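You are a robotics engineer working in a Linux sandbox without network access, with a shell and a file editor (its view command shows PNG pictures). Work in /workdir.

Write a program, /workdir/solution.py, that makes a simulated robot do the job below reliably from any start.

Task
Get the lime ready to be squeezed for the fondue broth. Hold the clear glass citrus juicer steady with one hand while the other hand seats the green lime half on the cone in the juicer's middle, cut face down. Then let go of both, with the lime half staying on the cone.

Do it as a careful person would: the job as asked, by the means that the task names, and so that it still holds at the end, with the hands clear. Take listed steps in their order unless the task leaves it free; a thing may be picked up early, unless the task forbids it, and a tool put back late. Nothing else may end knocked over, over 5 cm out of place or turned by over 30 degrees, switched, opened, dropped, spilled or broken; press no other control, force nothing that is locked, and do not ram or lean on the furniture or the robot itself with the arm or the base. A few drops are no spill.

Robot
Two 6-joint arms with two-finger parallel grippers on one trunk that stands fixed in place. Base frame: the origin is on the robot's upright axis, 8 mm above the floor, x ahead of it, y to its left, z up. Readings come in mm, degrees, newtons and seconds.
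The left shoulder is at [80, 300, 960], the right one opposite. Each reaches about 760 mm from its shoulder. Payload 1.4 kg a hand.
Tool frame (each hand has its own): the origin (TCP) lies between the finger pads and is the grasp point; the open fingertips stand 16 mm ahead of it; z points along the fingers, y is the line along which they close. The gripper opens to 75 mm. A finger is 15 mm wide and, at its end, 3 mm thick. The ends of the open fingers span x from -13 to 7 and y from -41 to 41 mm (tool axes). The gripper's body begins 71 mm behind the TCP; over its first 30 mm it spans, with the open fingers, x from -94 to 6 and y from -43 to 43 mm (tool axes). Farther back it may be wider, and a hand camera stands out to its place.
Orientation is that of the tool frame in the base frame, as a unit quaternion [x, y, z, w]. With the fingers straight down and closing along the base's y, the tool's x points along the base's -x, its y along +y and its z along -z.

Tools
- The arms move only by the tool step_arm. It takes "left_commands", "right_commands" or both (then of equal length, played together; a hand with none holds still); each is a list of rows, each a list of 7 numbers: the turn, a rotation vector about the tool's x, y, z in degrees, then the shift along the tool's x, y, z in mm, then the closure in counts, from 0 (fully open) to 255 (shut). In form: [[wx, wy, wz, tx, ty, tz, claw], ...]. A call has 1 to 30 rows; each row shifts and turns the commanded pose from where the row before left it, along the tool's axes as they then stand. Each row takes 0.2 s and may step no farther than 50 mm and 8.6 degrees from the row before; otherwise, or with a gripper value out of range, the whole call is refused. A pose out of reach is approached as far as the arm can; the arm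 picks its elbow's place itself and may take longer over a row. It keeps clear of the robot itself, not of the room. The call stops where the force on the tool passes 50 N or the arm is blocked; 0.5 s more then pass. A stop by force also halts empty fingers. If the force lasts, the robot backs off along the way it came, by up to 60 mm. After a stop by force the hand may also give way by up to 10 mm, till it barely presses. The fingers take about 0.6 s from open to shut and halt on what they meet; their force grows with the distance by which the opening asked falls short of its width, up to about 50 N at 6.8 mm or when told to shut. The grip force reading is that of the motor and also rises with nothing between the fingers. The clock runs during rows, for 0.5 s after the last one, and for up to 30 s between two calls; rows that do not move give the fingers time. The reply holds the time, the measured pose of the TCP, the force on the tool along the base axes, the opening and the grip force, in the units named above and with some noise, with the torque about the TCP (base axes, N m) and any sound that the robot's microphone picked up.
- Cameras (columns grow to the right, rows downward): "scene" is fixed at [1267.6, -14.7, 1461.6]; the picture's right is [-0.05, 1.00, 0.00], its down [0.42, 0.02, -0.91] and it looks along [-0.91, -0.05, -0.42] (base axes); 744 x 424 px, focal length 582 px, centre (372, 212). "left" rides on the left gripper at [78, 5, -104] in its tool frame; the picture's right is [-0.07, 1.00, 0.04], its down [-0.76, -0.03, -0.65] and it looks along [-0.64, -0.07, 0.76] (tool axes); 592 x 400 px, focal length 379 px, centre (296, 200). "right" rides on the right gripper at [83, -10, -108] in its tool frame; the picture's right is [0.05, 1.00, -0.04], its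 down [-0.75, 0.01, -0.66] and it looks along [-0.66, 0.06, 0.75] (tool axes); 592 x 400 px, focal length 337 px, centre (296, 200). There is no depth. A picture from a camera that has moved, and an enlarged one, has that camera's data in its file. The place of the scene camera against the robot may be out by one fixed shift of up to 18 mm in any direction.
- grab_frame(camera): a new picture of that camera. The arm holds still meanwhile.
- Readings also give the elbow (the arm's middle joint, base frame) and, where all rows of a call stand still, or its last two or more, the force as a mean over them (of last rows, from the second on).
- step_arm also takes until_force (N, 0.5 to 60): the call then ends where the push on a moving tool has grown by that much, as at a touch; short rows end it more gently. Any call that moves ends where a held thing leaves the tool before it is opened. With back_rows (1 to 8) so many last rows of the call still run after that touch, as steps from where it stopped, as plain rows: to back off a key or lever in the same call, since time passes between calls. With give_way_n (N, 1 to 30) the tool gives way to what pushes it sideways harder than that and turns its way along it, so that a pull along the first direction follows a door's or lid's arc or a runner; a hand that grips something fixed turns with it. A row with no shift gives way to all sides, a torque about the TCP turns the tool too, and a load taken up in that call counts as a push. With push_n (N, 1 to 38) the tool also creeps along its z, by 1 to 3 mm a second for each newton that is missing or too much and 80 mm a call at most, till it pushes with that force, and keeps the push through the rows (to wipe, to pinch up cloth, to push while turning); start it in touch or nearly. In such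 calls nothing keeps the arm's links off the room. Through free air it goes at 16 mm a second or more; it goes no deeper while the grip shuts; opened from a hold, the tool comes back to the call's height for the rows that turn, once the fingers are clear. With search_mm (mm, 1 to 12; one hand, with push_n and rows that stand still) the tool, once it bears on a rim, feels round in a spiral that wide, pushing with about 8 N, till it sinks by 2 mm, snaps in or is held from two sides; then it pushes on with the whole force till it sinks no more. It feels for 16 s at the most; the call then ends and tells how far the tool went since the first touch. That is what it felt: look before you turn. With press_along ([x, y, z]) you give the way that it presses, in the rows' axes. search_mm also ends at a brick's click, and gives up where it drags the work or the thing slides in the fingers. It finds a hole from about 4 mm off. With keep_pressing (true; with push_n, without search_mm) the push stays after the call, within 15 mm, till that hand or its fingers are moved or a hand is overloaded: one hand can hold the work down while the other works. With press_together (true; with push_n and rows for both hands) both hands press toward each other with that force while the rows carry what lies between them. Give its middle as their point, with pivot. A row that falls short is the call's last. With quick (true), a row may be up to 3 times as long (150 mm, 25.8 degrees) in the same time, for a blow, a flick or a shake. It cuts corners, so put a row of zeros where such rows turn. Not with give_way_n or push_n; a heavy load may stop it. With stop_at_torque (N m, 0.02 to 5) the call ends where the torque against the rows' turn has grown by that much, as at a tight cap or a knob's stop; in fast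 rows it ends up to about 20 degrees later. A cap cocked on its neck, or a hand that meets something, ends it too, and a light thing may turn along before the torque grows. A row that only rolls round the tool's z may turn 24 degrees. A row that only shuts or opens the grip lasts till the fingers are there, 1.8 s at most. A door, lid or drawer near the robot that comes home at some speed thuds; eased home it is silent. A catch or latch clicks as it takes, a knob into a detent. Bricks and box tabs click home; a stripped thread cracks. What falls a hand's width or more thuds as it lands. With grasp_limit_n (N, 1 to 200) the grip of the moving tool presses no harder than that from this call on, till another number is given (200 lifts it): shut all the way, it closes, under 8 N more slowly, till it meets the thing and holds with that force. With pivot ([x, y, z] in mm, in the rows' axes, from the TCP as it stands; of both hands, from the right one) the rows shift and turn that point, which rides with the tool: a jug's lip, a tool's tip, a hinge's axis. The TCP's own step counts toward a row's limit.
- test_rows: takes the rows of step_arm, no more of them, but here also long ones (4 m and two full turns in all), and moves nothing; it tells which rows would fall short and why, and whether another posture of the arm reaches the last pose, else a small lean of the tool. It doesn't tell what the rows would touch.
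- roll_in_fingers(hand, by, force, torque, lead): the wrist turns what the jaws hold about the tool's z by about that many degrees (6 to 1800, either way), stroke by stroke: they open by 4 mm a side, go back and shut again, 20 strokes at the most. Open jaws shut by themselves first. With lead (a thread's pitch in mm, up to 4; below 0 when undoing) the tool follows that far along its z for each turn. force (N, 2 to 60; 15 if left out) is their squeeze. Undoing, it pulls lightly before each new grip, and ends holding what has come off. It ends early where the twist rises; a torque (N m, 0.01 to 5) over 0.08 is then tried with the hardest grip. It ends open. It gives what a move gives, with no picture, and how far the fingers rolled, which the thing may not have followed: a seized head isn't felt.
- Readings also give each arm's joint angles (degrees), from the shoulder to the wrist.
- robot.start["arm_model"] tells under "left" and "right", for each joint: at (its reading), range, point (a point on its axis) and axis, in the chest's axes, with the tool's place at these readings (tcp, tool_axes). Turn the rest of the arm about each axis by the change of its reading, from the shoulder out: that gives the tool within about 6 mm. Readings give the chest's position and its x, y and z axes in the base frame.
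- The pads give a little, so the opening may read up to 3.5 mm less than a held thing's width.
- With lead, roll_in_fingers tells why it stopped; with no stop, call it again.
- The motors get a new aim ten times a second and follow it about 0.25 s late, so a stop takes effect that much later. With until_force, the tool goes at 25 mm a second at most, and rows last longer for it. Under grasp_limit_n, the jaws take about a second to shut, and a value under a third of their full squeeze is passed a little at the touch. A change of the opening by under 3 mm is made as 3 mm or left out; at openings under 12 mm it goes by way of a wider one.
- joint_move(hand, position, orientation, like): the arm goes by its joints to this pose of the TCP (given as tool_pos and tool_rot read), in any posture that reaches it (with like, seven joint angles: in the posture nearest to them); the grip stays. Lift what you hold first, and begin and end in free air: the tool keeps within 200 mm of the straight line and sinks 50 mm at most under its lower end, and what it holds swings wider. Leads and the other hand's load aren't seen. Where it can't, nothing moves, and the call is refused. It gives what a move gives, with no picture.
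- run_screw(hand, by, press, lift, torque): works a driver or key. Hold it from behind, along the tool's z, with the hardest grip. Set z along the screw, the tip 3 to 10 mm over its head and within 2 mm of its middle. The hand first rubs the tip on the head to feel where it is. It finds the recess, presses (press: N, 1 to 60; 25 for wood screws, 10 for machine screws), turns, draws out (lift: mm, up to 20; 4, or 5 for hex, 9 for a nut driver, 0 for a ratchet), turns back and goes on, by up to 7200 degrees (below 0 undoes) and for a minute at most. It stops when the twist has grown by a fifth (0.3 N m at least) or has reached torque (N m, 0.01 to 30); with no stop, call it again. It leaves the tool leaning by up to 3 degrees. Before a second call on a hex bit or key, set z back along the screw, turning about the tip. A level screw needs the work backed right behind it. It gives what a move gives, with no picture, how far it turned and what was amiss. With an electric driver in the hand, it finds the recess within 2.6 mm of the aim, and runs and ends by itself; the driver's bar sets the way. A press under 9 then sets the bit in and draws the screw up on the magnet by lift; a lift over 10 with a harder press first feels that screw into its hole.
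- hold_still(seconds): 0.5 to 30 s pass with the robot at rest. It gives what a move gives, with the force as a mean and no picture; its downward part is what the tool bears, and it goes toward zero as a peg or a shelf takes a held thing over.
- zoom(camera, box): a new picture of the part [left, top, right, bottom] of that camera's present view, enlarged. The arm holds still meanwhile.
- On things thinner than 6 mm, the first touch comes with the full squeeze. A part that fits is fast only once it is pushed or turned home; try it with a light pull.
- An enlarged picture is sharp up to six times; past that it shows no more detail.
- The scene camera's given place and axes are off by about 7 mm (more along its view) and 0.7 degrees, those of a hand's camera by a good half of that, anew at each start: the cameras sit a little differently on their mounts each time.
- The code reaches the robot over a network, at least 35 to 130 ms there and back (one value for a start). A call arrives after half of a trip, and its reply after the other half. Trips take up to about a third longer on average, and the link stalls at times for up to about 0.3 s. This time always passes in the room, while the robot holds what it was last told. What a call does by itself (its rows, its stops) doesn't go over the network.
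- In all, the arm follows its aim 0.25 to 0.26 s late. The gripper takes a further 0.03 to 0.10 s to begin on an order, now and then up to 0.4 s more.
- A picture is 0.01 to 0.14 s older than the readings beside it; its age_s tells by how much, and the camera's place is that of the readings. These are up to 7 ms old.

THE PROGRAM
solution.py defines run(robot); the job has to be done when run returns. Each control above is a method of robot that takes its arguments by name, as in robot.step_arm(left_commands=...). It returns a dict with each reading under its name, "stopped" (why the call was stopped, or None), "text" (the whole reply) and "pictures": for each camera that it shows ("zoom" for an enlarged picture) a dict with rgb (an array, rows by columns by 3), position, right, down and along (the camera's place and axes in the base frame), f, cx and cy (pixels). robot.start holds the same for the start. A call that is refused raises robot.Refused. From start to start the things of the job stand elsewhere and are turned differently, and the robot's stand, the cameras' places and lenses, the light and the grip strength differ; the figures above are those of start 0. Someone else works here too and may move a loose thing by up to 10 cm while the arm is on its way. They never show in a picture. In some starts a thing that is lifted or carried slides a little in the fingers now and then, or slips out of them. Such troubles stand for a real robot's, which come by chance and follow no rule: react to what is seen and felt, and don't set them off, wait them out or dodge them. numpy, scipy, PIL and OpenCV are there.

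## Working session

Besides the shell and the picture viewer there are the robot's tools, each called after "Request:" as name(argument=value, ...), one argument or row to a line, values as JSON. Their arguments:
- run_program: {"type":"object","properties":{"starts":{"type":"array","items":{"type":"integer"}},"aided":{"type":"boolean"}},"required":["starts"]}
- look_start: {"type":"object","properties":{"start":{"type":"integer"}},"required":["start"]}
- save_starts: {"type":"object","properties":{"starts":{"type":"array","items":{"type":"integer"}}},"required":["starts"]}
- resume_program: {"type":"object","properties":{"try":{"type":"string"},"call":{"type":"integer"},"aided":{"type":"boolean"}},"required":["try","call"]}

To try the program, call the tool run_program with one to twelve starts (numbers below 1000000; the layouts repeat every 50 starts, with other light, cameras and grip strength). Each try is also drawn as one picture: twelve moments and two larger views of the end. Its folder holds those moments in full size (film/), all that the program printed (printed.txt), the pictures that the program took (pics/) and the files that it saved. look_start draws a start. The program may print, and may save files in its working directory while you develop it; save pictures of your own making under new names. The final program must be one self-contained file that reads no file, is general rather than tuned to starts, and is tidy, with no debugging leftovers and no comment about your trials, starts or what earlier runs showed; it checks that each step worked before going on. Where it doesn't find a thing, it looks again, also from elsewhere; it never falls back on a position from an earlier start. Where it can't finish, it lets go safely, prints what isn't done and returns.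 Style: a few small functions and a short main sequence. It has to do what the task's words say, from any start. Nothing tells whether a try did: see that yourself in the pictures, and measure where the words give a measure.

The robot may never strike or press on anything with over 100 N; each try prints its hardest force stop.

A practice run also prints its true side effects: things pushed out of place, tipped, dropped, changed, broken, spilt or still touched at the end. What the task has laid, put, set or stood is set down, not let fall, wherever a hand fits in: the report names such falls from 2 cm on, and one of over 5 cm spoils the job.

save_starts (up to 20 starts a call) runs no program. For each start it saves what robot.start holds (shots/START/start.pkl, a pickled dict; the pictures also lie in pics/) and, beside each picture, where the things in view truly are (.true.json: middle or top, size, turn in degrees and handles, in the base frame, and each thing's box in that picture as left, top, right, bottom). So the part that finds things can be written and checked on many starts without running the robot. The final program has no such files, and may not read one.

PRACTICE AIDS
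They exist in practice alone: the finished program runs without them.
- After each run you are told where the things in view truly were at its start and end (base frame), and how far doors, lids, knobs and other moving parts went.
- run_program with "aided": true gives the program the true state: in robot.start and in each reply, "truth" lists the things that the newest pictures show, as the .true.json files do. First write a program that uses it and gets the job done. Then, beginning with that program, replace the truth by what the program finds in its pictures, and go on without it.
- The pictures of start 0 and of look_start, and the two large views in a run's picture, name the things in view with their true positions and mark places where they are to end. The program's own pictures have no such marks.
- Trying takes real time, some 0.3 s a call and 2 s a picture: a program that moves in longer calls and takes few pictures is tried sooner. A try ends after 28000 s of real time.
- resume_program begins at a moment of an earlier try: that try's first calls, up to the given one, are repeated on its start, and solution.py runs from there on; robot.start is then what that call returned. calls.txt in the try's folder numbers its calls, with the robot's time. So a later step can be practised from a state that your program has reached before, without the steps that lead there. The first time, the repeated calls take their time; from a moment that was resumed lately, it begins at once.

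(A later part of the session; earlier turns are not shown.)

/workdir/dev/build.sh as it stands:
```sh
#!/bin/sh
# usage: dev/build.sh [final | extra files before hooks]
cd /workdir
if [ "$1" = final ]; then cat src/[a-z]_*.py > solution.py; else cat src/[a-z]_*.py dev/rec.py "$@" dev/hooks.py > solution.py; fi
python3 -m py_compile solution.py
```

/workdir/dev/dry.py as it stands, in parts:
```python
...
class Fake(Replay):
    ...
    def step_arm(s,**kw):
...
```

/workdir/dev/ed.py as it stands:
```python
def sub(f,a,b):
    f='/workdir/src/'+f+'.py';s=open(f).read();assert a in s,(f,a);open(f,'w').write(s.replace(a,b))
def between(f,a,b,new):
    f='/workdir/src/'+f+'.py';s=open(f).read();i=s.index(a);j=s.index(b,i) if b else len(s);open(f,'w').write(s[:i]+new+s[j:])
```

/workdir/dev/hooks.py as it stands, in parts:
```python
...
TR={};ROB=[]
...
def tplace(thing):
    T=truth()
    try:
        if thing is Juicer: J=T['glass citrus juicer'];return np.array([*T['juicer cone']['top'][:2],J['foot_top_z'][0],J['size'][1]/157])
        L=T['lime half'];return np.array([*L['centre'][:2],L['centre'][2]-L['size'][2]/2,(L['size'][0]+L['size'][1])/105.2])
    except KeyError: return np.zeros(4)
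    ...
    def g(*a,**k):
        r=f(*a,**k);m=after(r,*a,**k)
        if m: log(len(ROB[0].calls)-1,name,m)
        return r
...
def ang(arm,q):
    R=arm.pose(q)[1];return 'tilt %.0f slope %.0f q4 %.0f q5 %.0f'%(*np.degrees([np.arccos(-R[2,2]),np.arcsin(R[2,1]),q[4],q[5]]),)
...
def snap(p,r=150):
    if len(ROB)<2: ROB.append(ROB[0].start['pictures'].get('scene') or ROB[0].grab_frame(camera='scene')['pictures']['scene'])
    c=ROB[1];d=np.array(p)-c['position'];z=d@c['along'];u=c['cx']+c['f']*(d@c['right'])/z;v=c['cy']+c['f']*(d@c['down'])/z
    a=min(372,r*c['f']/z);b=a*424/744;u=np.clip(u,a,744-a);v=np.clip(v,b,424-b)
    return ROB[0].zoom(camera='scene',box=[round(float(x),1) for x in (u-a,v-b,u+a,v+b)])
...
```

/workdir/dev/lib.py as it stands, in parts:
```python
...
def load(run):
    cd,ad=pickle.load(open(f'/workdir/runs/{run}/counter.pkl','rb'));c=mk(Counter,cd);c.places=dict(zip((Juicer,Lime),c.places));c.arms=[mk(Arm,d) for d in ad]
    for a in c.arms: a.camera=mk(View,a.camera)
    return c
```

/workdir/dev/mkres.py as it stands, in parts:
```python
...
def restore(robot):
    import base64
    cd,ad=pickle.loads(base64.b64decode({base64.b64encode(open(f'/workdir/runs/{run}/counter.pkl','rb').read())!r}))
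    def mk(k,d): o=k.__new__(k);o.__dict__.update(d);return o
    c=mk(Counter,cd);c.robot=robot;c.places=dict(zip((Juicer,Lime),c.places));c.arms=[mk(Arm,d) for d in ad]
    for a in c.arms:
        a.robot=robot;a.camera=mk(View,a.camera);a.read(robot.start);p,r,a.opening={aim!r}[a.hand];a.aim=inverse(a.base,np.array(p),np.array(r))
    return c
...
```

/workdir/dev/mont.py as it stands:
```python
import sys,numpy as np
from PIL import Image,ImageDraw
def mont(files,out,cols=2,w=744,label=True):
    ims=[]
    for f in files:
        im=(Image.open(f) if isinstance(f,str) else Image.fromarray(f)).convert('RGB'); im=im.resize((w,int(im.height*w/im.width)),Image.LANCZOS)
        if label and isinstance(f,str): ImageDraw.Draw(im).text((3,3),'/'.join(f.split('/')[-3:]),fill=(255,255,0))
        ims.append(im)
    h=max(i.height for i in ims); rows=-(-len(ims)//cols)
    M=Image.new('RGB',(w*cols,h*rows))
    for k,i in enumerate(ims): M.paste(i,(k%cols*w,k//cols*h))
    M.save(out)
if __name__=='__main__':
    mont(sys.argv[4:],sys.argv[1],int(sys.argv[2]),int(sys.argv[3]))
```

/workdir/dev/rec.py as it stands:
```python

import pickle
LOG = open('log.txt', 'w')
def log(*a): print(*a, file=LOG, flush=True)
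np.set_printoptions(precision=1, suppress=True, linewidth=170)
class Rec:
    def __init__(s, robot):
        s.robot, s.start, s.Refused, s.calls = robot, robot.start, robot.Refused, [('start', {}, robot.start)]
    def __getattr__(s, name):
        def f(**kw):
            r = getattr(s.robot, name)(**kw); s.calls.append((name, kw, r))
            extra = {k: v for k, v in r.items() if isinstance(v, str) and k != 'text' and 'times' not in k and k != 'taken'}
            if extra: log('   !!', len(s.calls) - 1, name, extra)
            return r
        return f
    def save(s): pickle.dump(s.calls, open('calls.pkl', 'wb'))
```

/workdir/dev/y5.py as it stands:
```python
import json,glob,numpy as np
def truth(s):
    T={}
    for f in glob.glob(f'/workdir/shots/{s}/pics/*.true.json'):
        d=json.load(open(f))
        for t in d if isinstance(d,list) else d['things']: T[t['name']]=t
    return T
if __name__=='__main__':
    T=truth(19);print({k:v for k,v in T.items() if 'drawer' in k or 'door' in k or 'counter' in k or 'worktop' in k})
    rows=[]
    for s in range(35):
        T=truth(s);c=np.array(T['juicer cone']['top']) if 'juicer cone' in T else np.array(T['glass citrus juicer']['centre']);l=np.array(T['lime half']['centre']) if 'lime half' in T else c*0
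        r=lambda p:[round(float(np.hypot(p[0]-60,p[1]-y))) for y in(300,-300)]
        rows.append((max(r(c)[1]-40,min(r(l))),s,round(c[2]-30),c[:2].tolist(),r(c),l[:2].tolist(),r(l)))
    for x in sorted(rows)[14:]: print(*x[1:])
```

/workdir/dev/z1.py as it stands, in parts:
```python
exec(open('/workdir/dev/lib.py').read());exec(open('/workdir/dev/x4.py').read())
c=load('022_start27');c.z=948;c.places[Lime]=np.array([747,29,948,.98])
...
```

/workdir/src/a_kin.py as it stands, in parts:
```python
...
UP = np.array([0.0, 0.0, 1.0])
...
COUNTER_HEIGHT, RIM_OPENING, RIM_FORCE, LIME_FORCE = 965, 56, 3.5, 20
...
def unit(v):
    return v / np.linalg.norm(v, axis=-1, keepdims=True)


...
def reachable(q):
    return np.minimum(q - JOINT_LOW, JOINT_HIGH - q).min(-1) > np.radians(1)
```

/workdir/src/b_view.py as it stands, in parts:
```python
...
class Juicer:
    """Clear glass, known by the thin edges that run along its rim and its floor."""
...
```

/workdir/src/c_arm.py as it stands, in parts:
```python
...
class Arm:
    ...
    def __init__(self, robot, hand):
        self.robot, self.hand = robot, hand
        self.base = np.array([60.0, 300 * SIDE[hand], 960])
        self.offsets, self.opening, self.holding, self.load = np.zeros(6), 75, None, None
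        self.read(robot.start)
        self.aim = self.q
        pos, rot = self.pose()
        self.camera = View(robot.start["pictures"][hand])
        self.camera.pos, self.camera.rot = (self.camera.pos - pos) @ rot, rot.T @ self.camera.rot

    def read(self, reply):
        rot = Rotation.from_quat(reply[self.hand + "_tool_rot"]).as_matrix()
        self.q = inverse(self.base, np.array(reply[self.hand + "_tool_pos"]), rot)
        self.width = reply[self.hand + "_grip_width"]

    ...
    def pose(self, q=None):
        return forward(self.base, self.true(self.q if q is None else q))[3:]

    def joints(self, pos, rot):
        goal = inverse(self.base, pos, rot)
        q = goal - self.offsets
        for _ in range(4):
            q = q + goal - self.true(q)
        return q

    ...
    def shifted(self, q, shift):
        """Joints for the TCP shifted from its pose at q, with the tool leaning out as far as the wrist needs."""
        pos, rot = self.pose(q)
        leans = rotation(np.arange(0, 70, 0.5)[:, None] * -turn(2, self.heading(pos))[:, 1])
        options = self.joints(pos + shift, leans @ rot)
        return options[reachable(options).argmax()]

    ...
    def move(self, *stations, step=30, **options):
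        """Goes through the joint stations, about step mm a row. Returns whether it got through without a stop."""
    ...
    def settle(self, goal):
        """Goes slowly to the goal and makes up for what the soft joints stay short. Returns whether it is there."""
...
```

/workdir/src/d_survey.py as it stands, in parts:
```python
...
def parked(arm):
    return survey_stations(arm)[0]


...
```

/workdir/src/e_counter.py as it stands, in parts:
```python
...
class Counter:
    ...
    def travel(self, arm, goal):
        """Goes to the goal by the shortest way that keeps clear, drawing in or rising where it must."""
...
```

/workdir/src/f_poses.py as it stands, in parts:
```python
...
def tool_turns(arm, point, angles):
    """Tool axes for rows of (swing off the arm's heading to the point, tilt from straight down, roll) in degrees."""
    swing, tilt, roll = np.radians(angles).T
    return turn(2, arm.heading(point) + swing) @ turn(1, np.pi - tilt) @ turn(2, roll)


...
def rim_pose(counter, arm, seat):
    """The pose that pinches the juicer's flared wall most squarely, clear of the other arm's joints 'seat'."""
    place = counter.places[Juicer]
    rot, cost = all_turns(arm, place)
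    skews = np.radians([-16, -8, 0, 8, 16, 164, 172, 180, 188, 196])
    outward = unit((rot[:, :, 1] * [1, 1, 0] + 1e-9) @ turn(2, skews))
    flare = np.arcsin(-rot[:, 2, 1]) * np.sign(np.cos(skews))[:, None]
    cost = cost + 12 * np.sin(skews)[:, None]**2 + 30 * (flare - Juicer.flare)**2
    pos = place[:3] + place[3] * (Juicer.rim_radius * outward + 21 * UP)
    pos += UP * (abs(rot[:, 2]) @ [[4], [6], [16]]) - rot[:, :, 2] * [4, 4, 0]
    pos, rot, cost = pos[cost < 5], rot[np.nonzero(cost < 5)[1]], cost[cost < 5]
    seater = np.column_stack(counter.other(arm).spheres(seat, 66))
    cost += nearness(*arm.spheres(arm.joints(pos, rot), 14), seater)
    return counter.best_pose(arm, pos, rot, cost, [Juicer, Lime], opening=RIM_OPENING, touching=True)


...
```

View /tmp/m.png

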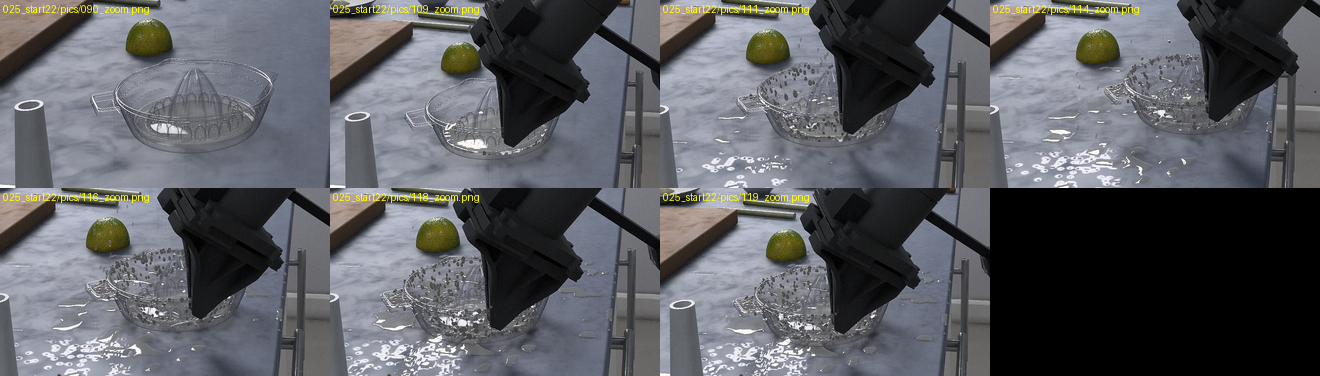

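```bash
cd /workdir; tail -8 runs/025*/log.txt | cut -c1-200; python - <<'E'
import pickle
C=pickle.load(open('/workdir/runs/025_start22/calls.pkl','rb'))
for i,c in enumerate(C[14:34],14):
    if c[0]=='step_arm': print(i,len(c[1]['left_commands']),{k:c[2][k] for k in('t','left_grip_width','left_grip_force','left_ft_force')})
print(C[16][2]['text'][:1500])
print([t for t in C[17][2]['truth'] if 'juic' in t['name']])
E
```

```text
    ~~~~~~~~~~~^^^^^^^^^^
  File "solution.py", line 675, in hold_juicer
    counter.z = counter.inspect(arm, Juicer)[2]
                ~~~~~~~~~~~~~~~^^^^^^^^^^^^^
  File "solution.py", line 564, in inspect
    raise Unfinished(f"the {thing.name} can't be made out from close by")
<run_path>.Unfinished: the juicer can't be made out from close by

14 3 {'t': 95.2, 'left_grip_width': 56.2, 'left_grip_force': 0.1, 'left_ft_force': [2.6, 0.0, 2.3]}
15 3 {'t': 96.4, 'left_grip_width': 56.2, 'left_grip_force': 0.1, 'left_ft_force': [3.5, 0.2, 2.0]}
16 10 {'t': 102.3, 'left_grip_width': 4.6, 'left_grip_force': 5.8, 'left_ft_force': [1.0, 0.4, 0.3]}
18 10 {'t': 105.0, 'left_grip_width': 4.6, 'left_grip_force': 5.7, 'left_ft_force': [6.8, -0.5, 2.2]}
20 10 {'t': 107.8, 'left_grip_width': 4.6, 'left_grip_force': 6.6, 'left_ft_force': [6.0, -0.8, 1.9]}
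22 10 {'t': 110.5, 'left_grip_width': 4.6, 'left_grip_force': 6.1, 'left_ft_force': [-7.2, 0.4, -2.6]}
24 10 {'t': 113.3, 'left_grip_width': 4.6, 'left_grip_force': 6.1, 'left_ft_force': [-5.2, -0.8, -2.6]}
27 4 {'t': 115.2, 'left_grip_width': 28.6, 'left_grip_force': 0.0, 'left_ft_force': [-4.5, -0.2, -2.2]}
28 6 {'t': 117.0, 'left_grip_width': 28.6, 'left_grip_force': 0.0, 'left_ft_force': [-7.7, -2.0, -3.2]}
29 19 {'t': 123.4, 'left_grip_width': 0.0, 'left_grip_force': 38.8, 'left_ft_force': [-6.2, 3.0, -4.9]}
30 1 {'t': 124.2, 'left_grip_width': 0.0, 'left_grip_force': 38.1, 'left_ft_force': [-5.8, 2.9, -4.2]}
32 10 {'t': 127.5, 'left_grip_width': 0.0, 'left_grip_force': 38.6, 'left_ft_force': [5.3, -2.2, 2.9]}
33 1 {'t': 128.3, 'left_grip_width': 0.0, 'left_grip_force': 38.9, 'left_ft_force': [4.8, -1.5, 2.2]}
t: 102.3
left_tool_pos: [563.7, 284.9, 986.9]
left_tool_rot: [-0.272, 0.917, -0.069, 0.283]
left_ft_force: [1.0, 0.4, 0.3]
left_mean force: [1.23, -0.05, -0.3]
left_ft_torque: [-0.04, -0.11, -0.01]
left_grip_width: 4.6
left_grip_force: 5.8
left_joint angles: [-0.5, 29.2, 0.0, 70.7, 46.2, 91.3, 32.2]
left_elbow: [209.0, 301.0, 1190.0]
right_tool_pos: [388.9, -254.8, 1303.7]
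right_tool_rot: [0.757, -0.44, 0.198, -0.441]
right_ft_force: [-1.6, 1.3, -5.0]
right_mean force: [-1.41, 1.66, -4.55]
right_ft_torque: [-0.01, -0.07, -0.1]
right_grip_width: 0.0
right_grip_force: 38.6
right_joint angles: [0.1, -3.2, 0.0, 47.3, 83.6, 60.5, -104.8]
right_elbow: [65.1, -300.0, 1224.0]
left joints allow a turn about the tool's z of: [150.0, -80.0]
chest position: [0.0, -0.0, 960.0]
chest axes: [[1.0, 0.0, 0.0], [0.0, 1.0, 0.0], [0.0, 0.0, 1.0]]
[{'name': 'glass citrus juicer', 'centre': [599.0, 232.0, 995.0], 'size': [139.0, 157.0, 54.0], 'yaw': -57.0, 'tilt': 1, 'foot_top_z': [967.0, 1024.0]}, {'name': 'juicer cone', 'top': [590.0, 227.0, 998.0], 'size': [43.0, 43.0], 'yaw': 82.0}]
```

```bash
cd /workdir && cat > dev/z2.py <<'E'
"""zooms after each rim pinch and the next two"""
import sys,glob,pickle,re,numpy as np,cv2
sys.path.insert(0,'/workdir/dev')
from mont import mont
ims=[]
for pre in sys.argv[1:]:
  for d in sorted(glob.glob(f'/workdir/runs/{pre}*')):
    C=pickle.load(open(d+'/calls.pkl','rb'));Z=[i for i,c in enumerate(C) if c[0]=='zoom']
    for l in open(d+'/log.txt'):
        m=re.match(r'(\d+) shut (\w+) w ([\d.]+)',l)
        if m and float(m[3])<30:
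            n=int(m[1]);z=[i for i in Z if i>n][:3]
            for i in z[:1]+z[-1:]:
                im=C[i][2]['pictures']['zoom']['rgb'].copy();h,w=im.shape[:2];im=im[h//5:,w//10:-w//10].copy();cv2.putText(im,f'{d[-11:]} {i} w{m[3]}',(5,30),0,1,(255,255,0),2);ims.append(im)
            break
mont(ims,'/tmp/m.png',4,360)
E
python dev/z2.py 018 020
```

```text
(no output)
```

View /tmp/m.png

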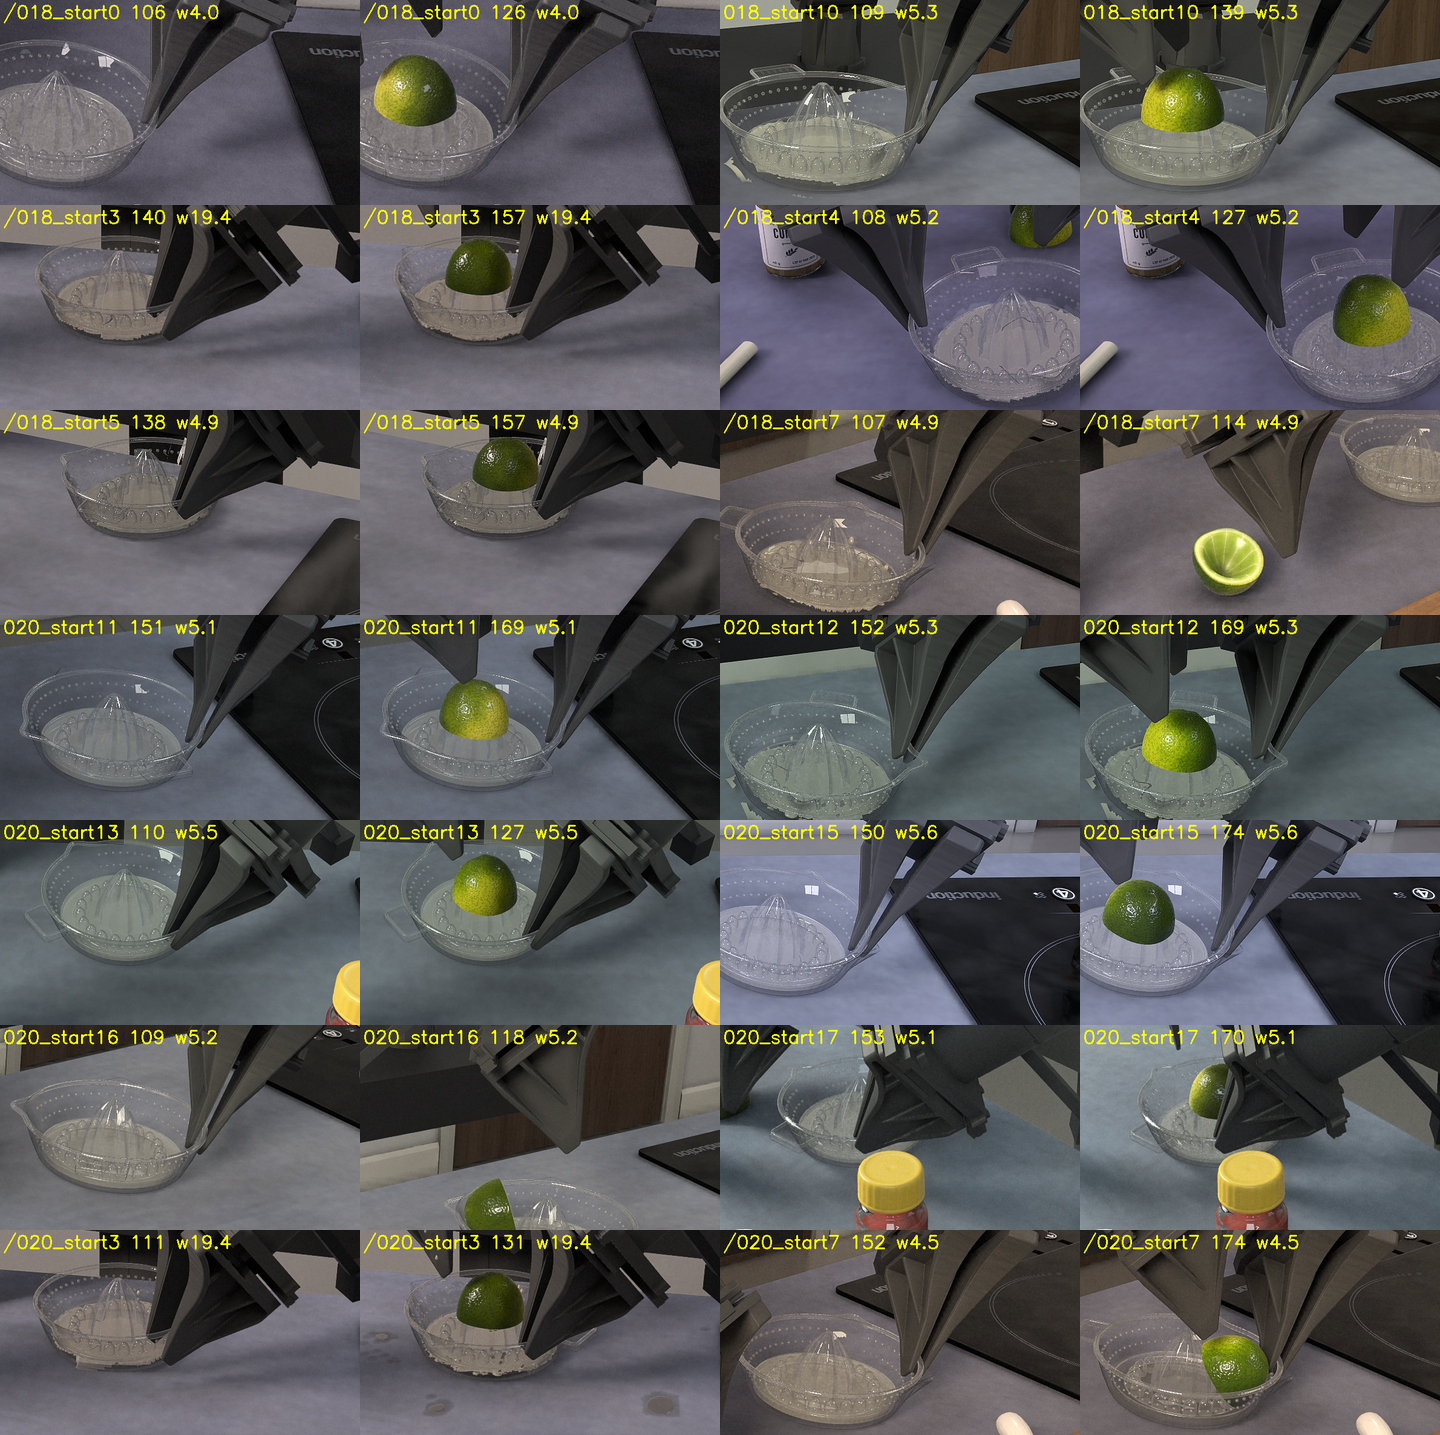

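```bash
cd /workdir && cat > dev/x6.py <<'E'

def run(robot):
    c=restore(robot);snap([600,200,960]);a,s=c.arms;g=np.random.default_rng(1);J=lambda:(truth() and TR['glass citrus juicer'])
    def cl(o,force):
        rep=robot.step_arm(left_commands=[[0]*6+[round(255-3.4*x)] for x in o],grasp_limit_n=force);a.read(rep);a.opening=o[-1];return f" {a.width}/{rep['left_grip_force']:.0f}/{rep['t']}"
    modes=['shut','lim4','step4','cage','step5','lim3']
    for k in range(18):
        mode=modes[k%6]
        if k%6==0: err=g.uniform(-4,4,3)
        p=c.places[Juicer]=tplace(Juicer);c.z=p[2];y0=J()['yaw'];q=a.shifted(rim_pose(c,a,s.q)[0],err);a.opening=56
        c.travel(a,a.shifted(q,45*UP));a.settle(a.shifted(q,22*UP));a.settle(q);t0=a.pose()[0];snap(p[:3]+20*UP,100);m=cl([56],3.5)
        if mode=='shut': m+=cl([0]*10,3.5)
        if mode=='lim4': m+=cl([4]*10,3.5)
        if mode=='lim3': m+=cl([2.5]*10,3.5)
        if mode=='step4': m+=cl(np.linspace(56,4,16)[1:].tolist()+[4]*3,200)
        if mode=='step5': m+=cl(np.linspace(56,5,16)[1:].tolist()+[5]*3,200)
        if mode=='cage': m+=cl(np.linspace(56,9,15)[1:].tolist()+[9]*3,200)
        snap(p[:3]+20*UP,100);d=tplace(Juicer)-p;t=J()['tilt'];robot.hold_still(seconds=5);snap(p[:3]+20*UP,100)
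        log('X',mode,err,m,'| d',d[:3],'tilt',t,J()['tilt'],'yaw',J()['yaw']-y0,'tcp',a.pose()[0]-t0)
        cl((a.width+np.arange(4,25,4)).tolist(),3.5);a.move(a.shifted(q,45*UP),step=8);robot.hold_still(seconds=8);snap(p[:3]+20*UP,100)
    c.travel(a,parked(a))
E
dev/build.sh dev/res.py dev/x6.py
```

```text
(no output)
```

Request:
resume_program(
  try="022_start22",
  call=76,
  aided=true,
)

```text
start 22: the program ran to its end; ended at 747 s after 311 calls; force stops 0; side effects: none; picture: runs/026_start22/film.png
truly, at the start (base frame, mm): glass citrus juicer middle [595.0, 226.0, 995.0], turned -61.0 degrees; lime half middle [679.0, 10.0, 985.0], turned 48.0 degrees; juicer cone top [586.0, 222.0, 998.0], turned 78.0 degrees; wooden spoon middle [608.0, -395.0, 976.0], turned -9.0 degrees; funnel middle [627.0, 508.0, 1038.0], turned 34.0 degrees; store cupboard door middle [469.0, -470.0, 548.0], turned to 0.0 degrees (shut 0.0, open 108.0)
truly, at the end (base frame, mm): glass citrus juicer middle [589.0, 208.0, 995.0], turned -53.0 degrees; lime half middle [679.0, 10.0, 985.0], turned 48.0 degrees; juicer cone top [580.0, 202.0, 998.0], turned 86.0 degrees; funnel middle [627.0, 508.0, 1038.0], turned 34.0 degrees; wooden spoon middle [608.0, -395.0, 976.0], turned -9.0 degrees
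truly, parts that move: store cupboard door turns from 0 (shut) to 108 (open) degrees: 0 at the start, 0 to 0 on the way, 0 at the end; top utensil unit drawer slides from 0 (shut) to 510 (open) mm: 0 at the start, 0 to 0 on the way, 0 at the end; spring onion leaf turns from -70 (shut) to 70 (open) degrees: 0 at the start, 0 to 0 on the way, 0 at the end; spring onion leaf turns from -70 (shut) to 70 (open) degrees: 0 at the start, 0 to 0 on the way, 0 at the end; spring onion leaf turns from -70 (shut) to 70 (open) degrees: -0.1 at the start, -0.1 to -0.1 on the way, -0.1 at the end; second utensil unit drawer slides from 0 (shut) to 510 (open) mm: 0 at the start, 0 to 0 on the way, 0 at the end; spring onion leaf turns from -70 (shut) to 70 (open) degrees: 0 at the start, 0 to 0 on the way, 0 at the end; spring onion leaf turns from -70 (shut) to 70 (open) degrees: -0.1 at the start, -0.1 to -0.1 on the way, -0.1 at the end
```

```bash
cd /workdir && d=$(ls -d runs/026*); grep -E "^X|!!|Error" $d/log.txt | cut -c1-170; python dev/mont.py /tmp/m.png 6 260 $(ls $d/pics/*zoom.png | tail -72 | awk 'NR%4==2') $(ls $d/pics/*zoom.png | tail -72 | awk 'NR%4==3')
```

```text
X shut [ 0.1  3.6 -2.8]  56.2/0/85.8 4.3/6/91.6 | d [-2. -2.  0.] tilt 0 0 yaw 0.0 tcp [ 0.5  0.7 -1.5]
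X lim4 [ 0.1  3.6 -2.8]  56.4/0/120.0 4.3/37/125.6 | d [-3.  0.  0.] tilt 1 1 yaw 2.0 tcp [-0.6 -0.3 -0.7]
X step4 [ 0.1  3.6 -2.8]  55.6/0/155.4 4.6/5/159.6 | d [-1. -2.  0.] tilt 0 0 yaw 1.0 tcp [ 0.7 -0.1  0.8]
X cage [ 0.1  3.6 -2.8]  55.9/0/190.4 8.1/0/194.9 | d [0. 0. 0.] tilt 0 0 yaw 0.0 tcp [0.1 0.1 0.2]
X step5 [ 0.1  3.6 -2.8]  56.2/0/223.3 4.9/0/228.2 | d [-1.  0.  0.] tilt 0 0 yaw 0.0 tcp [ 0.8 -0.3 -0.4]
X lim3 [ 0.1  3.6 -2.8]  55.9/0/256.7 5.1/7/262.4 | d [-1. -1.  0.] tilt 0 0 yaw 1.0 tcp [ 0.5 -0.2  0.3]
X shut [ 3.6 -1.5 -0.6]  56.2/0/294.0 3.8/7/299.9 | d [-2. -5.  0.] tilt 0 0 yaw -1.0 tcp [-0.7 -1.1  1.2]
X lim4 [ 3.6 -1.5 -0.6]  56.4/0/333.7 5.1/0/339.4 | d [-1. -4.  0.] tilt 0 0 yaw 1.0 tcp [-1.   0.8  3.1]
X step4 [ 3.6 -1.5 -0.6]  55.9/0/372.9 4.6/0/377.1 | d [-1. -3.  0.] tilt 0 0 yaw -1.0 tcp [0.8 0.6 1. ]
X cage [ 3.6 -1.5 -0.6]  55.9/0/409.4 10.0/0/414.1 | d [-1. -1.  0.] tilt 0 0 yaw 0.0 tcp [-0.6  0.1  2.9]
X step5 [ 3.6 -1.5 -0.6]  55.9/0/443.4 5.7/7/448.1 | d [4. 0. 0.] tilt 0 0 yaw 4.0 tcp [0. 0. 0.]
X lim3 [ 3.6 -1.5 -0.6]  56.4/0/480.4 4.6/6/486.0 | d [ 0. -5.  0.] tilt 0 0 yaw -3.0 tcp [-0.6  0.2  3. ]
X shut [ 2.6 -0.7  0.4]  55.9/0/516.5 5.7/7/522.4 | d [3. 0. 0.] tilt 0 0 yaw 2.0 tcp [ 0.6 -1.2  0.1]
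X lim4 [ 2.6 -0.7  0.4]  56.4/0/556.2 5.7/6/561.8 | d [1. 3. 0.] tilt 0 0 yaw 2.0 tcp [-0.4 -0.9  0.9]
X step4 [ 2.6 -0.7  0.4]  55.9/0/598.2 5.4/9/602.5 | d [1. 2. 0.] tilt 0 0 yaw 1.0 tcp [ 0.2 -0.5  0.4]
X cage [ 2.6 -0.7  0.4]  55.9/0/639.5 9.7/0/644.1 | d [-1. -1.  0.] tilt 0 0 yaw 0.0 tcp [0.7 0.1 2.6]
X step5 [ 2.6 -0.7  0.4]  55.9/0/675.9 5.4/0/680.3 | d [0. 3. 0.] tilt 0 0 yaw 1.0 tcp [-2.  -0.1 -0.3]
X lim3 [ 2.6 -0.7  0.4]  56.2/0/718.6 5.1/6/724.5 | d [-1. -4.  0.] tilt 0 0 yaw -1.0 tcp [0.1 0.7 2.3]
```

View /tmp/m.png

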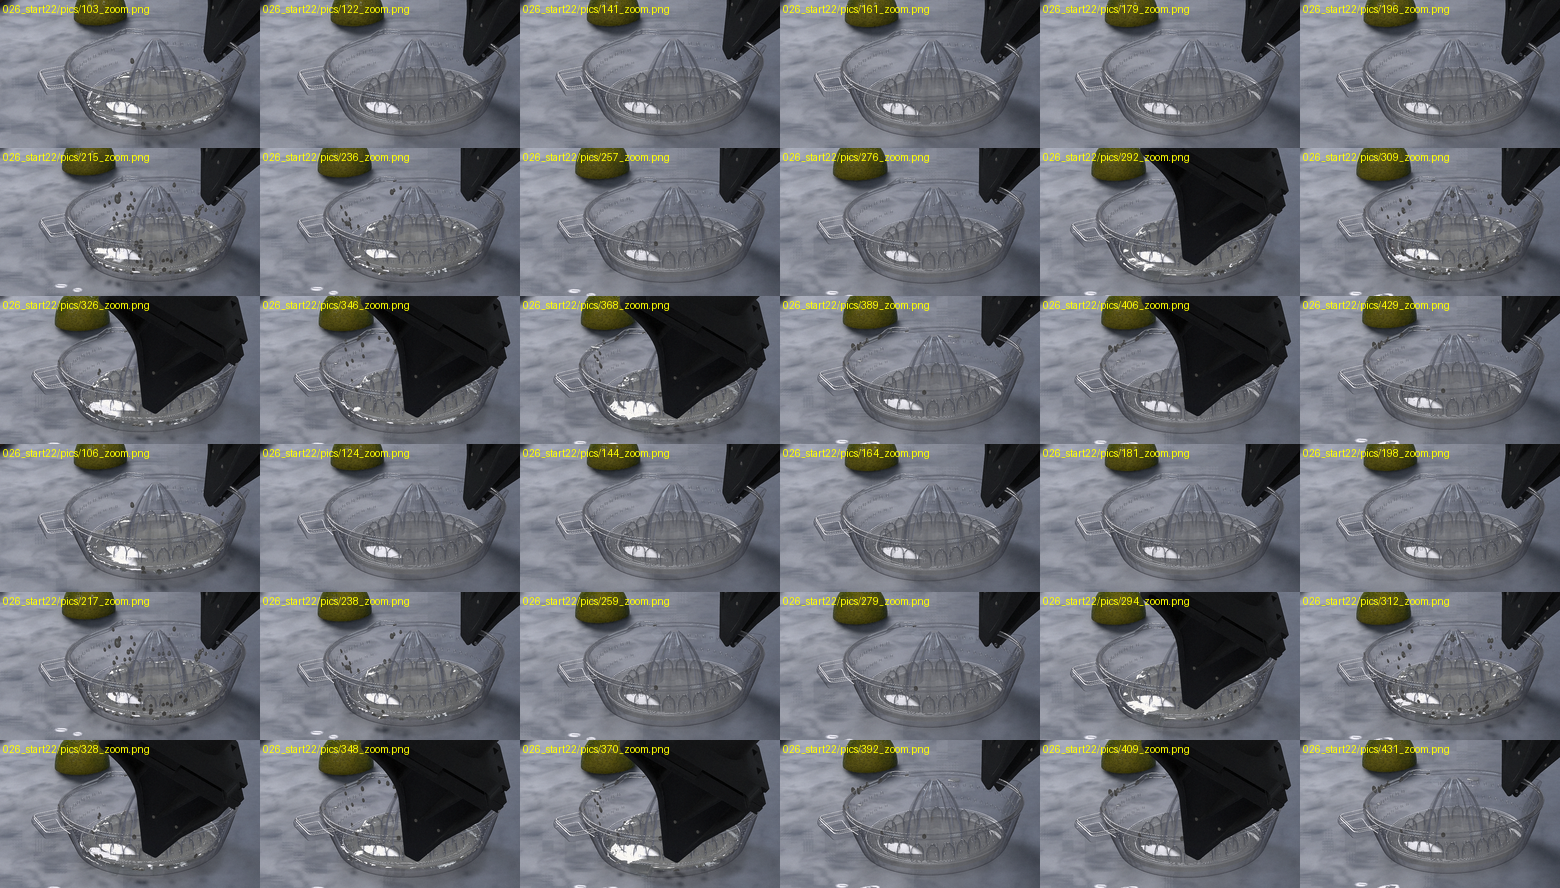

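```bash
cd /workdir; cat > dev/x7.py <<'E'

def run(robot):
    c=restore(robot);snap([600,200,960]);s,a=c.arms;g=np.random.default_rng(1);J=lambda:(truth() and TR['glass citrus juicer'])
    def cl(o,force):
        rep=robot.step_arm(right_commands=[[0]*6+[round(255-3.4*x)] for x in o],grasp_limit_n=force);a.read(rep);a.opening=o[-1];return f" {a.width}/{rep['right_grip_force']:.1f}"
    for T,d,e,force in [(52,10,0,1),(52,10,0,3),(52,10,4,1),(52,10,-4,1),(52,16,0,1),(52,5,0,1),(52,10,4,2),(52,10,-4,2),(64,10,0,1),(64,10,3,1)]:
        p=c.places[Juicer]=tplace(Juicer);c.z=p[2];y0=J()['yaw'];rot=tool_turns(a,p,np.array([[0,T,-90]]))[0];fw=unit(rot[:,2]*[1,1,0])
        q=a.joints(p[:3]+p[3]*(35*UP-66*fw)+rot@[2,0,d-16]+e*UP,rot);a.opening=34
        if not reachable(q): log('X unreachable',np.degrees(q));continue
        c.travel(a,a.shifted(q,40*UP-10*fw));a.settle(a.shifted(q,20*UP-5*fw));a.settle(q);t0=a.pose()[0];snap(p[:3]+20*UP,100)
        m=cl([0]*10,force)
        snap(p[:3]+20*UP,100);dd=tplace(Juicer)-p;t=J()['tilt'];robot.hold_still(seconds=8);m+=cl([0],force);snap(p[:3]+20*UP,100)
        log('X',(T,d,e,force),m,'| d',dd[:3],'tilt',t,J()['tilt'],'yaw',J()['yaw']-y0,'tcp',t0-a.pose(q)[0],a.pose()[0]-t0)
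        cl((a.width+np.arange(4,21,4)).tolist(),3.5);a.move(a.shifted(q,30*UP-20*fw),step=8);robot.hold_still(seconds=8);snap(p[:3]+20*UP,100)
    c.travel(a,parked(a))
E
dev/build.sh dev/res.py dev/x7.py
```

```text
(no output)
```

Request:
resume_program(
  try="022_start22",
  call=76,
  aided=true,
)

```text
start 22: the program ran to its end; ended at 236 s after 78 calls; force stops 0; side effects: none; picture: runs/027_start22/film.png
truly, at the start (base frame, mm): glass citrus juicer middle [595.0, 226.0, 995.0], turned -61.0 degrees; lime half middle [679.0, 10.0, 985.0], turned 48.0 degrees; juicer cone top [586.0, 222.0, 998.0], turned 78.0 degrees; wooden spoon middle [608.0, -395.0, 976.0], turned -9.0 degrees; funnel middle [627.0, 508.0, 1038.0], turned 34.0 degrees; store cupboard door middle [469.0, -470.0, 548.0], turned to 0.0 degrees (shut 0.0, open 108.0)
truly, at the end (base frame, mm): glass citrus juicer middle [691.0, 282.0, 995.0], turned -61.0 degrees; lime half middle [679.0, 10.0, 985.0], turned 48.0 degrees; juicer cone top [682.0, 277.0, 998.0], turned 78.0 degrees; wooden spoon middle [608.0, -395.0, 976.0], turned -9.0 degrees
truly, parts that move: store cupboard door turns from 0 (shut) to 108 (open) degrees: 0 at the start, 0 to 0 on the way, 0 at the end; top utensil unit drawer slides from 0 (shut) to 510 (open) mm: 0 at the start, 0 to 0 on the way, 0 at the end; spring onion leaf turns from -70 (shut) to 70 (open) degrees: 0 at the start, 0 to 0 on the way, 0 at the end; spring onion leaf turns from -70 (shut) to 70 (open) degrees: 0 at the start, 0 to 0 on the way, 0 at the end; second utensil unit drawer slides from 0 (shut) to 510 (open) mm: 0 at the start, 0 to 0 on the way, 0 at the end; spring onion leaf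 turns from -70 (shut) to 70 (open) degrees: -0.1 at the start, -0.1 to -0.1 on the way, -0.1 at the end; spring onion leaf turns from -70 (shut) to 70 (open) degrees: 0 at the start, 0 to 0 on the way, 0 at the end; spring onion leaf turns from -70 (shut) to 70 (open) degrees: -0.1 at the start, -0.1 to -0.1 on the way, -0.1 at the end
```

```bash
cd /workdir && d=$(ls -d runs/027*); grep -E "^X|!!|Error" $d/log.txt | cut -c1-170; python dev/mont.py /tmp/m.png 5 300 $(ls $d/pics/*zoom.png | tail -40 | awk 'NR%4==2') $(ls $d/pics/*zoom.png | tail -40 | awk 'NR%4==3')
```

```text
X (52, 10, 0, 1)  13.0/5.3 13.0/4.3 | d [0. 4. 0.] tilt 0 0 yaw 2.0 tcp [-0.2 -0.7  1.2] [ 0.4  1.2 -3.7]
X (52, 10, 0, 3)  9.2/15.9 8.1/4.2 | d [ 5.  4. -2.] tilt 3 0 yaw -3.0 tcp [1.  0.1 0.1] [0.4 0.8 3.6]
X unreachable [ 49.4  64.7  17.9  44.   -5.5 -90.6]
X unreachable [ 49.8  63.2  23.1  40.4  -5.8 -90.4]
X unreachable [ 49.1  67.3  14.4  44.9  -5.3 -90.8]
X (52, 5, 0, 1)  13.8/4.6 13.8/4.2 | d [-3.  2.  0.] tilt 0 0 yaw 3.0 tcp [ 0.4  0.6 -1.3] [ 0.8  1.5 -6.2]
X unreachable [ 49.6  65.4  16.5  44.8  -5.4 -90.7]
X unreachable [ 50.   63.6  22.2  40.9  -5.7 -90.5]
   !! 69 step_arm {'stopped': 'stopped in row 9 (right hand): the held thing left the tool; the commanded pose is now the measured one', 'stopped in row 9 (right hand)': 
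X (64, 10, 0, 1)  0.0/17.8 0.0/18.2 | d [90. 45.  0.] tilt 0 0 yaw -2.0 tcp [ 0.5  0.4 -1. ] [1.7 1.  2.4]
X unreachable [ 46.7  77.5   5.6  31.5  -5.2 -91.8]
```

View /tmp/m.png

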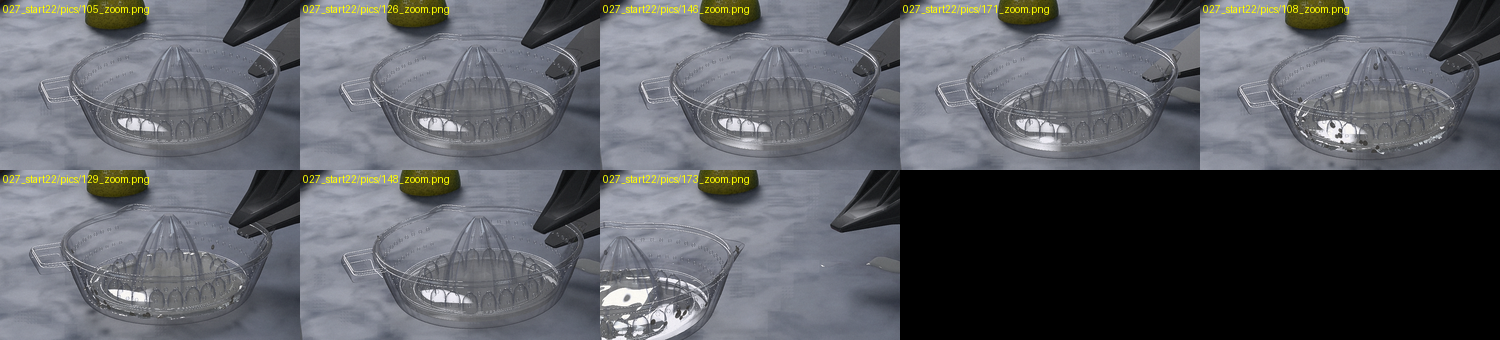

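```bash
cd /workdir && ls runs/027_start22 runs/027_start22/film; python - <<'E'
import pickle
C=pickle.load(open('/workdir/runs/027_start22/calls.pkl','rb'))
for i,c in enumerate(C[62:74],62):
    print(i,c[0],{k:c[2].get(k) for k in('t','right_grip_width','right_grip_force')},[t['top'] for t in c[2].get('truth',[]) if 'cone' in t['name']])
print(C[69][2]['text'][-900:])
E
```

```text
runs/027_start22:
calls.pkl
calls.txt
film
film.png
loc.pkl
log.txt
pics
printed.txt
solution.py

runs/027_start22/film:
00_71s.png
01_78s.png
02_83s.png
03_94s.png
04_116s.png
05_124s.png
06_139s.png
07_152s.png
08_174s.png
09_199s.png
10_216s.png
11_236s.png
62 step_arm {'t': 197.3, 'right_grip_width': 34.0, 'right_grip_force': 0.0} [[592.0, 233.0, 998.0]]
63 step_arm {'t': 198.7, 'right_grip_width': 34.0, 'right_grip_force': 0.0} [[593.0, 234.0, 998.0]]
64 step_arm {'t': 200.1, 'right_grip_width': 34.0, 'right_grip_force': 0.1} [[593.0, 234.0, 998.0]]
65 step_arm {'t': 201.3, 'right_grip_width': 34.0, 'right_grip_force': 0.0} [[593.0, 234.0, 998.0]]
66 step_arm {'t': 202.6, 'right_grip_width': 34.0, 'right_grip_force': 0.0} [[593.0, 234.0, 998.0]]
67 step_arm {'t': 203.8, 'right_grip_width': 34.0, 'right_grip_force': 0.0} [[593.0, 234.0, 998.0]]
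68 zoom {'t': None, 'right_grip_width': None, 'right_grip_force': None} [[593.0, 234.0, 998.0]]
69 step_arm {'t': 207.7, 'right_grip_width': 0.0, 'right_grip_force': 17.8} [[682.0, 277.0, 998.0]]
70 zoom {'t': None, 'right_grip_width': None, 'right_grip_force': None} [[682.0, 277.0, 998.0]]
71 hold_still {'t': 216.4, 'right_grip_width': 0.0, 'right_grip_force': 18.1} [[682.0, 277.0, 998.0]]
72 step_arm {'t': 217.2, 'right_grip_width': 0.0, 'right_grip_force': 18.2} [[682.0, 277.0, 998.0]]
73 zoom {'t': None, 'right_grip_width': None, 'right_grip_force': None} [[682.0, 277.0, 998.0]]
1.7]
left_tool_rot: [0.756, 0.443, 0.193, 0.441]
left_ft_force: [0.3, -1.2, 2.2]
left_mean force: [1.15, -1.17, 2.46]
left_ft_torque: [-0.04, 0.05, 0.06]
left_grip_width: 0.0
left_grip_force: 38.8
left_joint angles: [-0.2, -3.0, 0.0, 47.4, 83.8, 60.0, -104.6]
left_elbow: [65.9, 299.9, 1224.0]
right_tool_pos: [546.1, 187.0, 1017.6]
right_tool_rot: [0.782, -0.304, 0.236, -0.491]
right_ft_force: [-1.9, -1.3, -0.1]
right_mean force: [-2.05, -2.65, 0.3]
right_ft_torque: [0.06, -0.11, 0.05]
right_grip_width: 0.0
right_grip_force: 17.8
right_joint angles: [50.3, 49.1, 0.0, 59.2, 5.9, 96.5, -91.5]
right_elbow: [200.0, -131.0, 1132.8]
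right joints allow a turn about the tool's z of: [210.0, -20.0]
chest position: [0.0, -0.0, 960.0]
chest axes: [[1.0, 0.0, 0.0], [0.0, 1.0, 0.0], [0.0, 0.0, 1.0]]
stopped in row 9 (right hand): the held thing left the tool; the commanded pose is now the measured one
```

View /workdir/runs/027_start22/film.png

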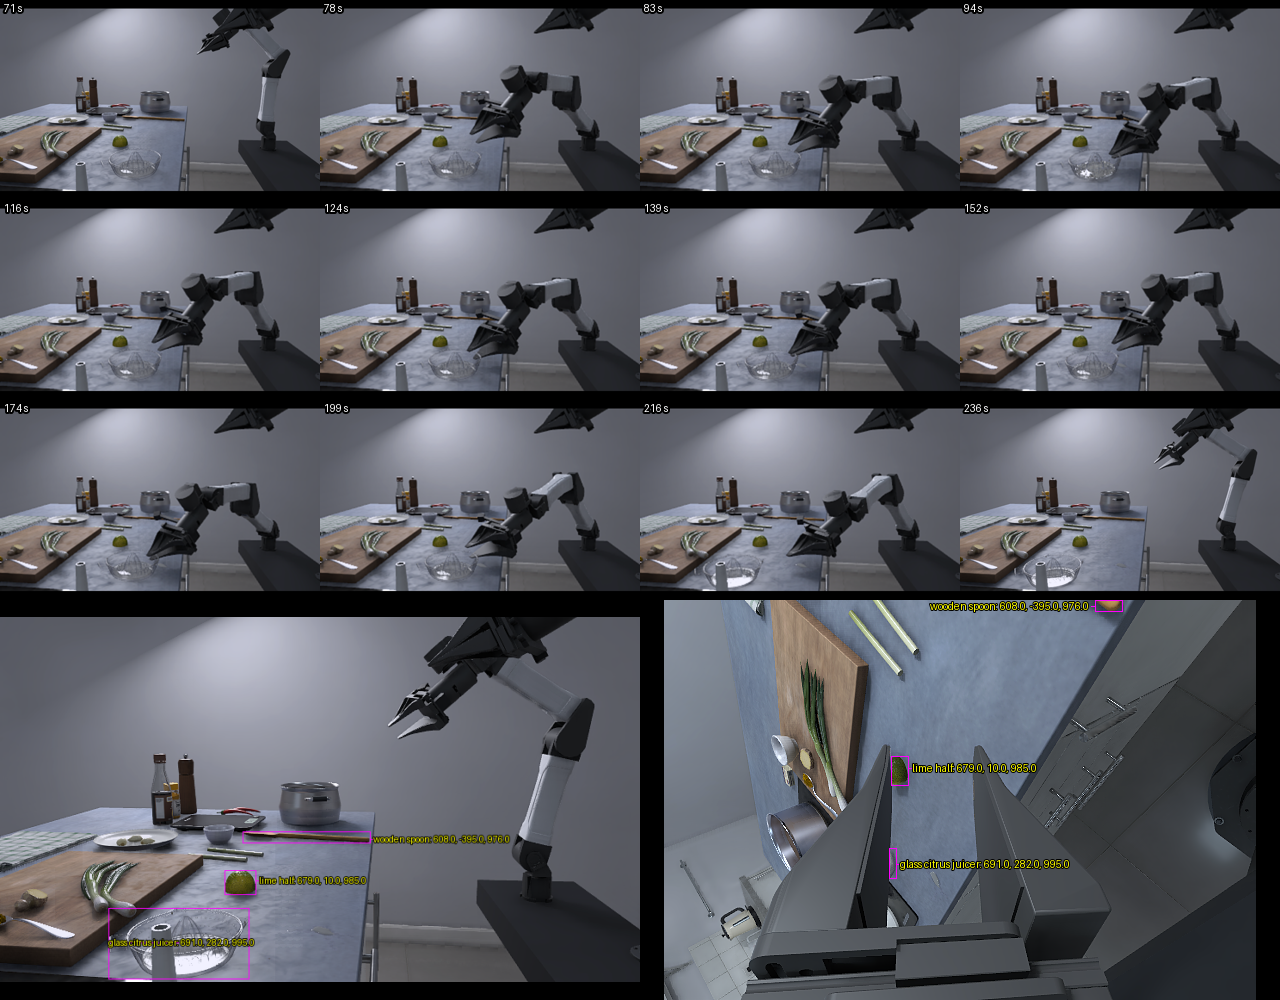

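```bash
cd /workdir; python - <<'E'
import sys;sys.path.insert(0,'dev')
from y5 import *
for s in (6,8,9,14,19,23,26,33):
    T=truth(s);d=np.array(T['glass citrus juicer']['centre'])-T['juicer cone']['top'];c=T['juicer cone']['top'];print(s,'tab',round(np.degrees(np.arctan2(d[1],d[0]))),T['glass citrus juicer']['yaw']+90,'near',round(np.degrees(np.arctan2(-300-c[1],60-c[0]))))
E
python - <<'E'
import sys;sys.path.insert(0,'/workdir/dev')
from ed import *
sub('f_poses','30 * (flare - Juicer.flare)**2','10 * (flare - Juicer.flare)**2 + abs(flare - Juicer.flare)')
E
python dev/mkres.py 022_start9 76; cat > dev/x7.py <<'E'

def run(robot):
    c=restore(robot);snap([600,200,960]);s,a=c.arms;g=np.random.default_rng(1);J=lambda:(truth() and TR['glass citrus juicer'])
    def cl(o,force):
        rep=robot.step_arm(right_commands=[[0]*6+[round(255-3.4*x)] for x in o],grasp_limit_n=force);a.read(rep);a.opening=o[-1];return f" {a.width}/{rep['right_grip_force']:.1f}"
    global RIM_OPENING;RIM_OPENING=40
    for k in range(15):
        force=(1,1.6,2.5)[k%3]
        if k%3==0: err=g.uniform(-4,4,3)
        p=c.places[Juicer]=tplace(Juicer);c.z=p[2];y0=J()['yaw'];q,cost=rim_pose(c,a,s.q);q=a.shifted(q,err);a.opening=RIM_OPENING
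        if cost>40: log('X unreachable');break
        c.travel(a,a.shifted(q,45*UP));a.settle(a.shifted(q,22*UP));a.settle(q);t0=a.pose()[0];snap(p[:3]+20*UP,100)
        m=cl([0]*10,force)
        snap(p[:3]+20*UP,100);dd=tplace(Juicer)-p;t=J()['tilt'];robot.hold_still(seconds=12);m+=cl([0],force);snap(p[:3]+20*UP,100)
        log('X',force,err,ang(a,q),m,'| d',dd[:3],'tilt',t,J()['tilt'],'yaw',J()['yaw']-y0,'tcp',a.pose()[0]-t0)
        cl((a.width+np.arange(4,21,4)).tolist(),force);a.move(a.shifted(q,45*UP),step=8);robot.hold_still(seconds=8);snap(p[:3]+20*UP,100)
    c.travel(a,parked(a))
E
dev/build.sh dev/res.py dev/x7.py
```

```text
6 tab 96 98.0 near -130
8 tab 68 71.0 near -140
9 tab -11 -6.0 near -146
14 tab -66 -63.0 near -144
19 tab -151 212.0 near -150
23 tab 85 84.0 near -141
26 tab -84 -84.0 near -148
33 tab -95 262.0 near -148
step_arm 73.5
76 73.5 s step_arm
```

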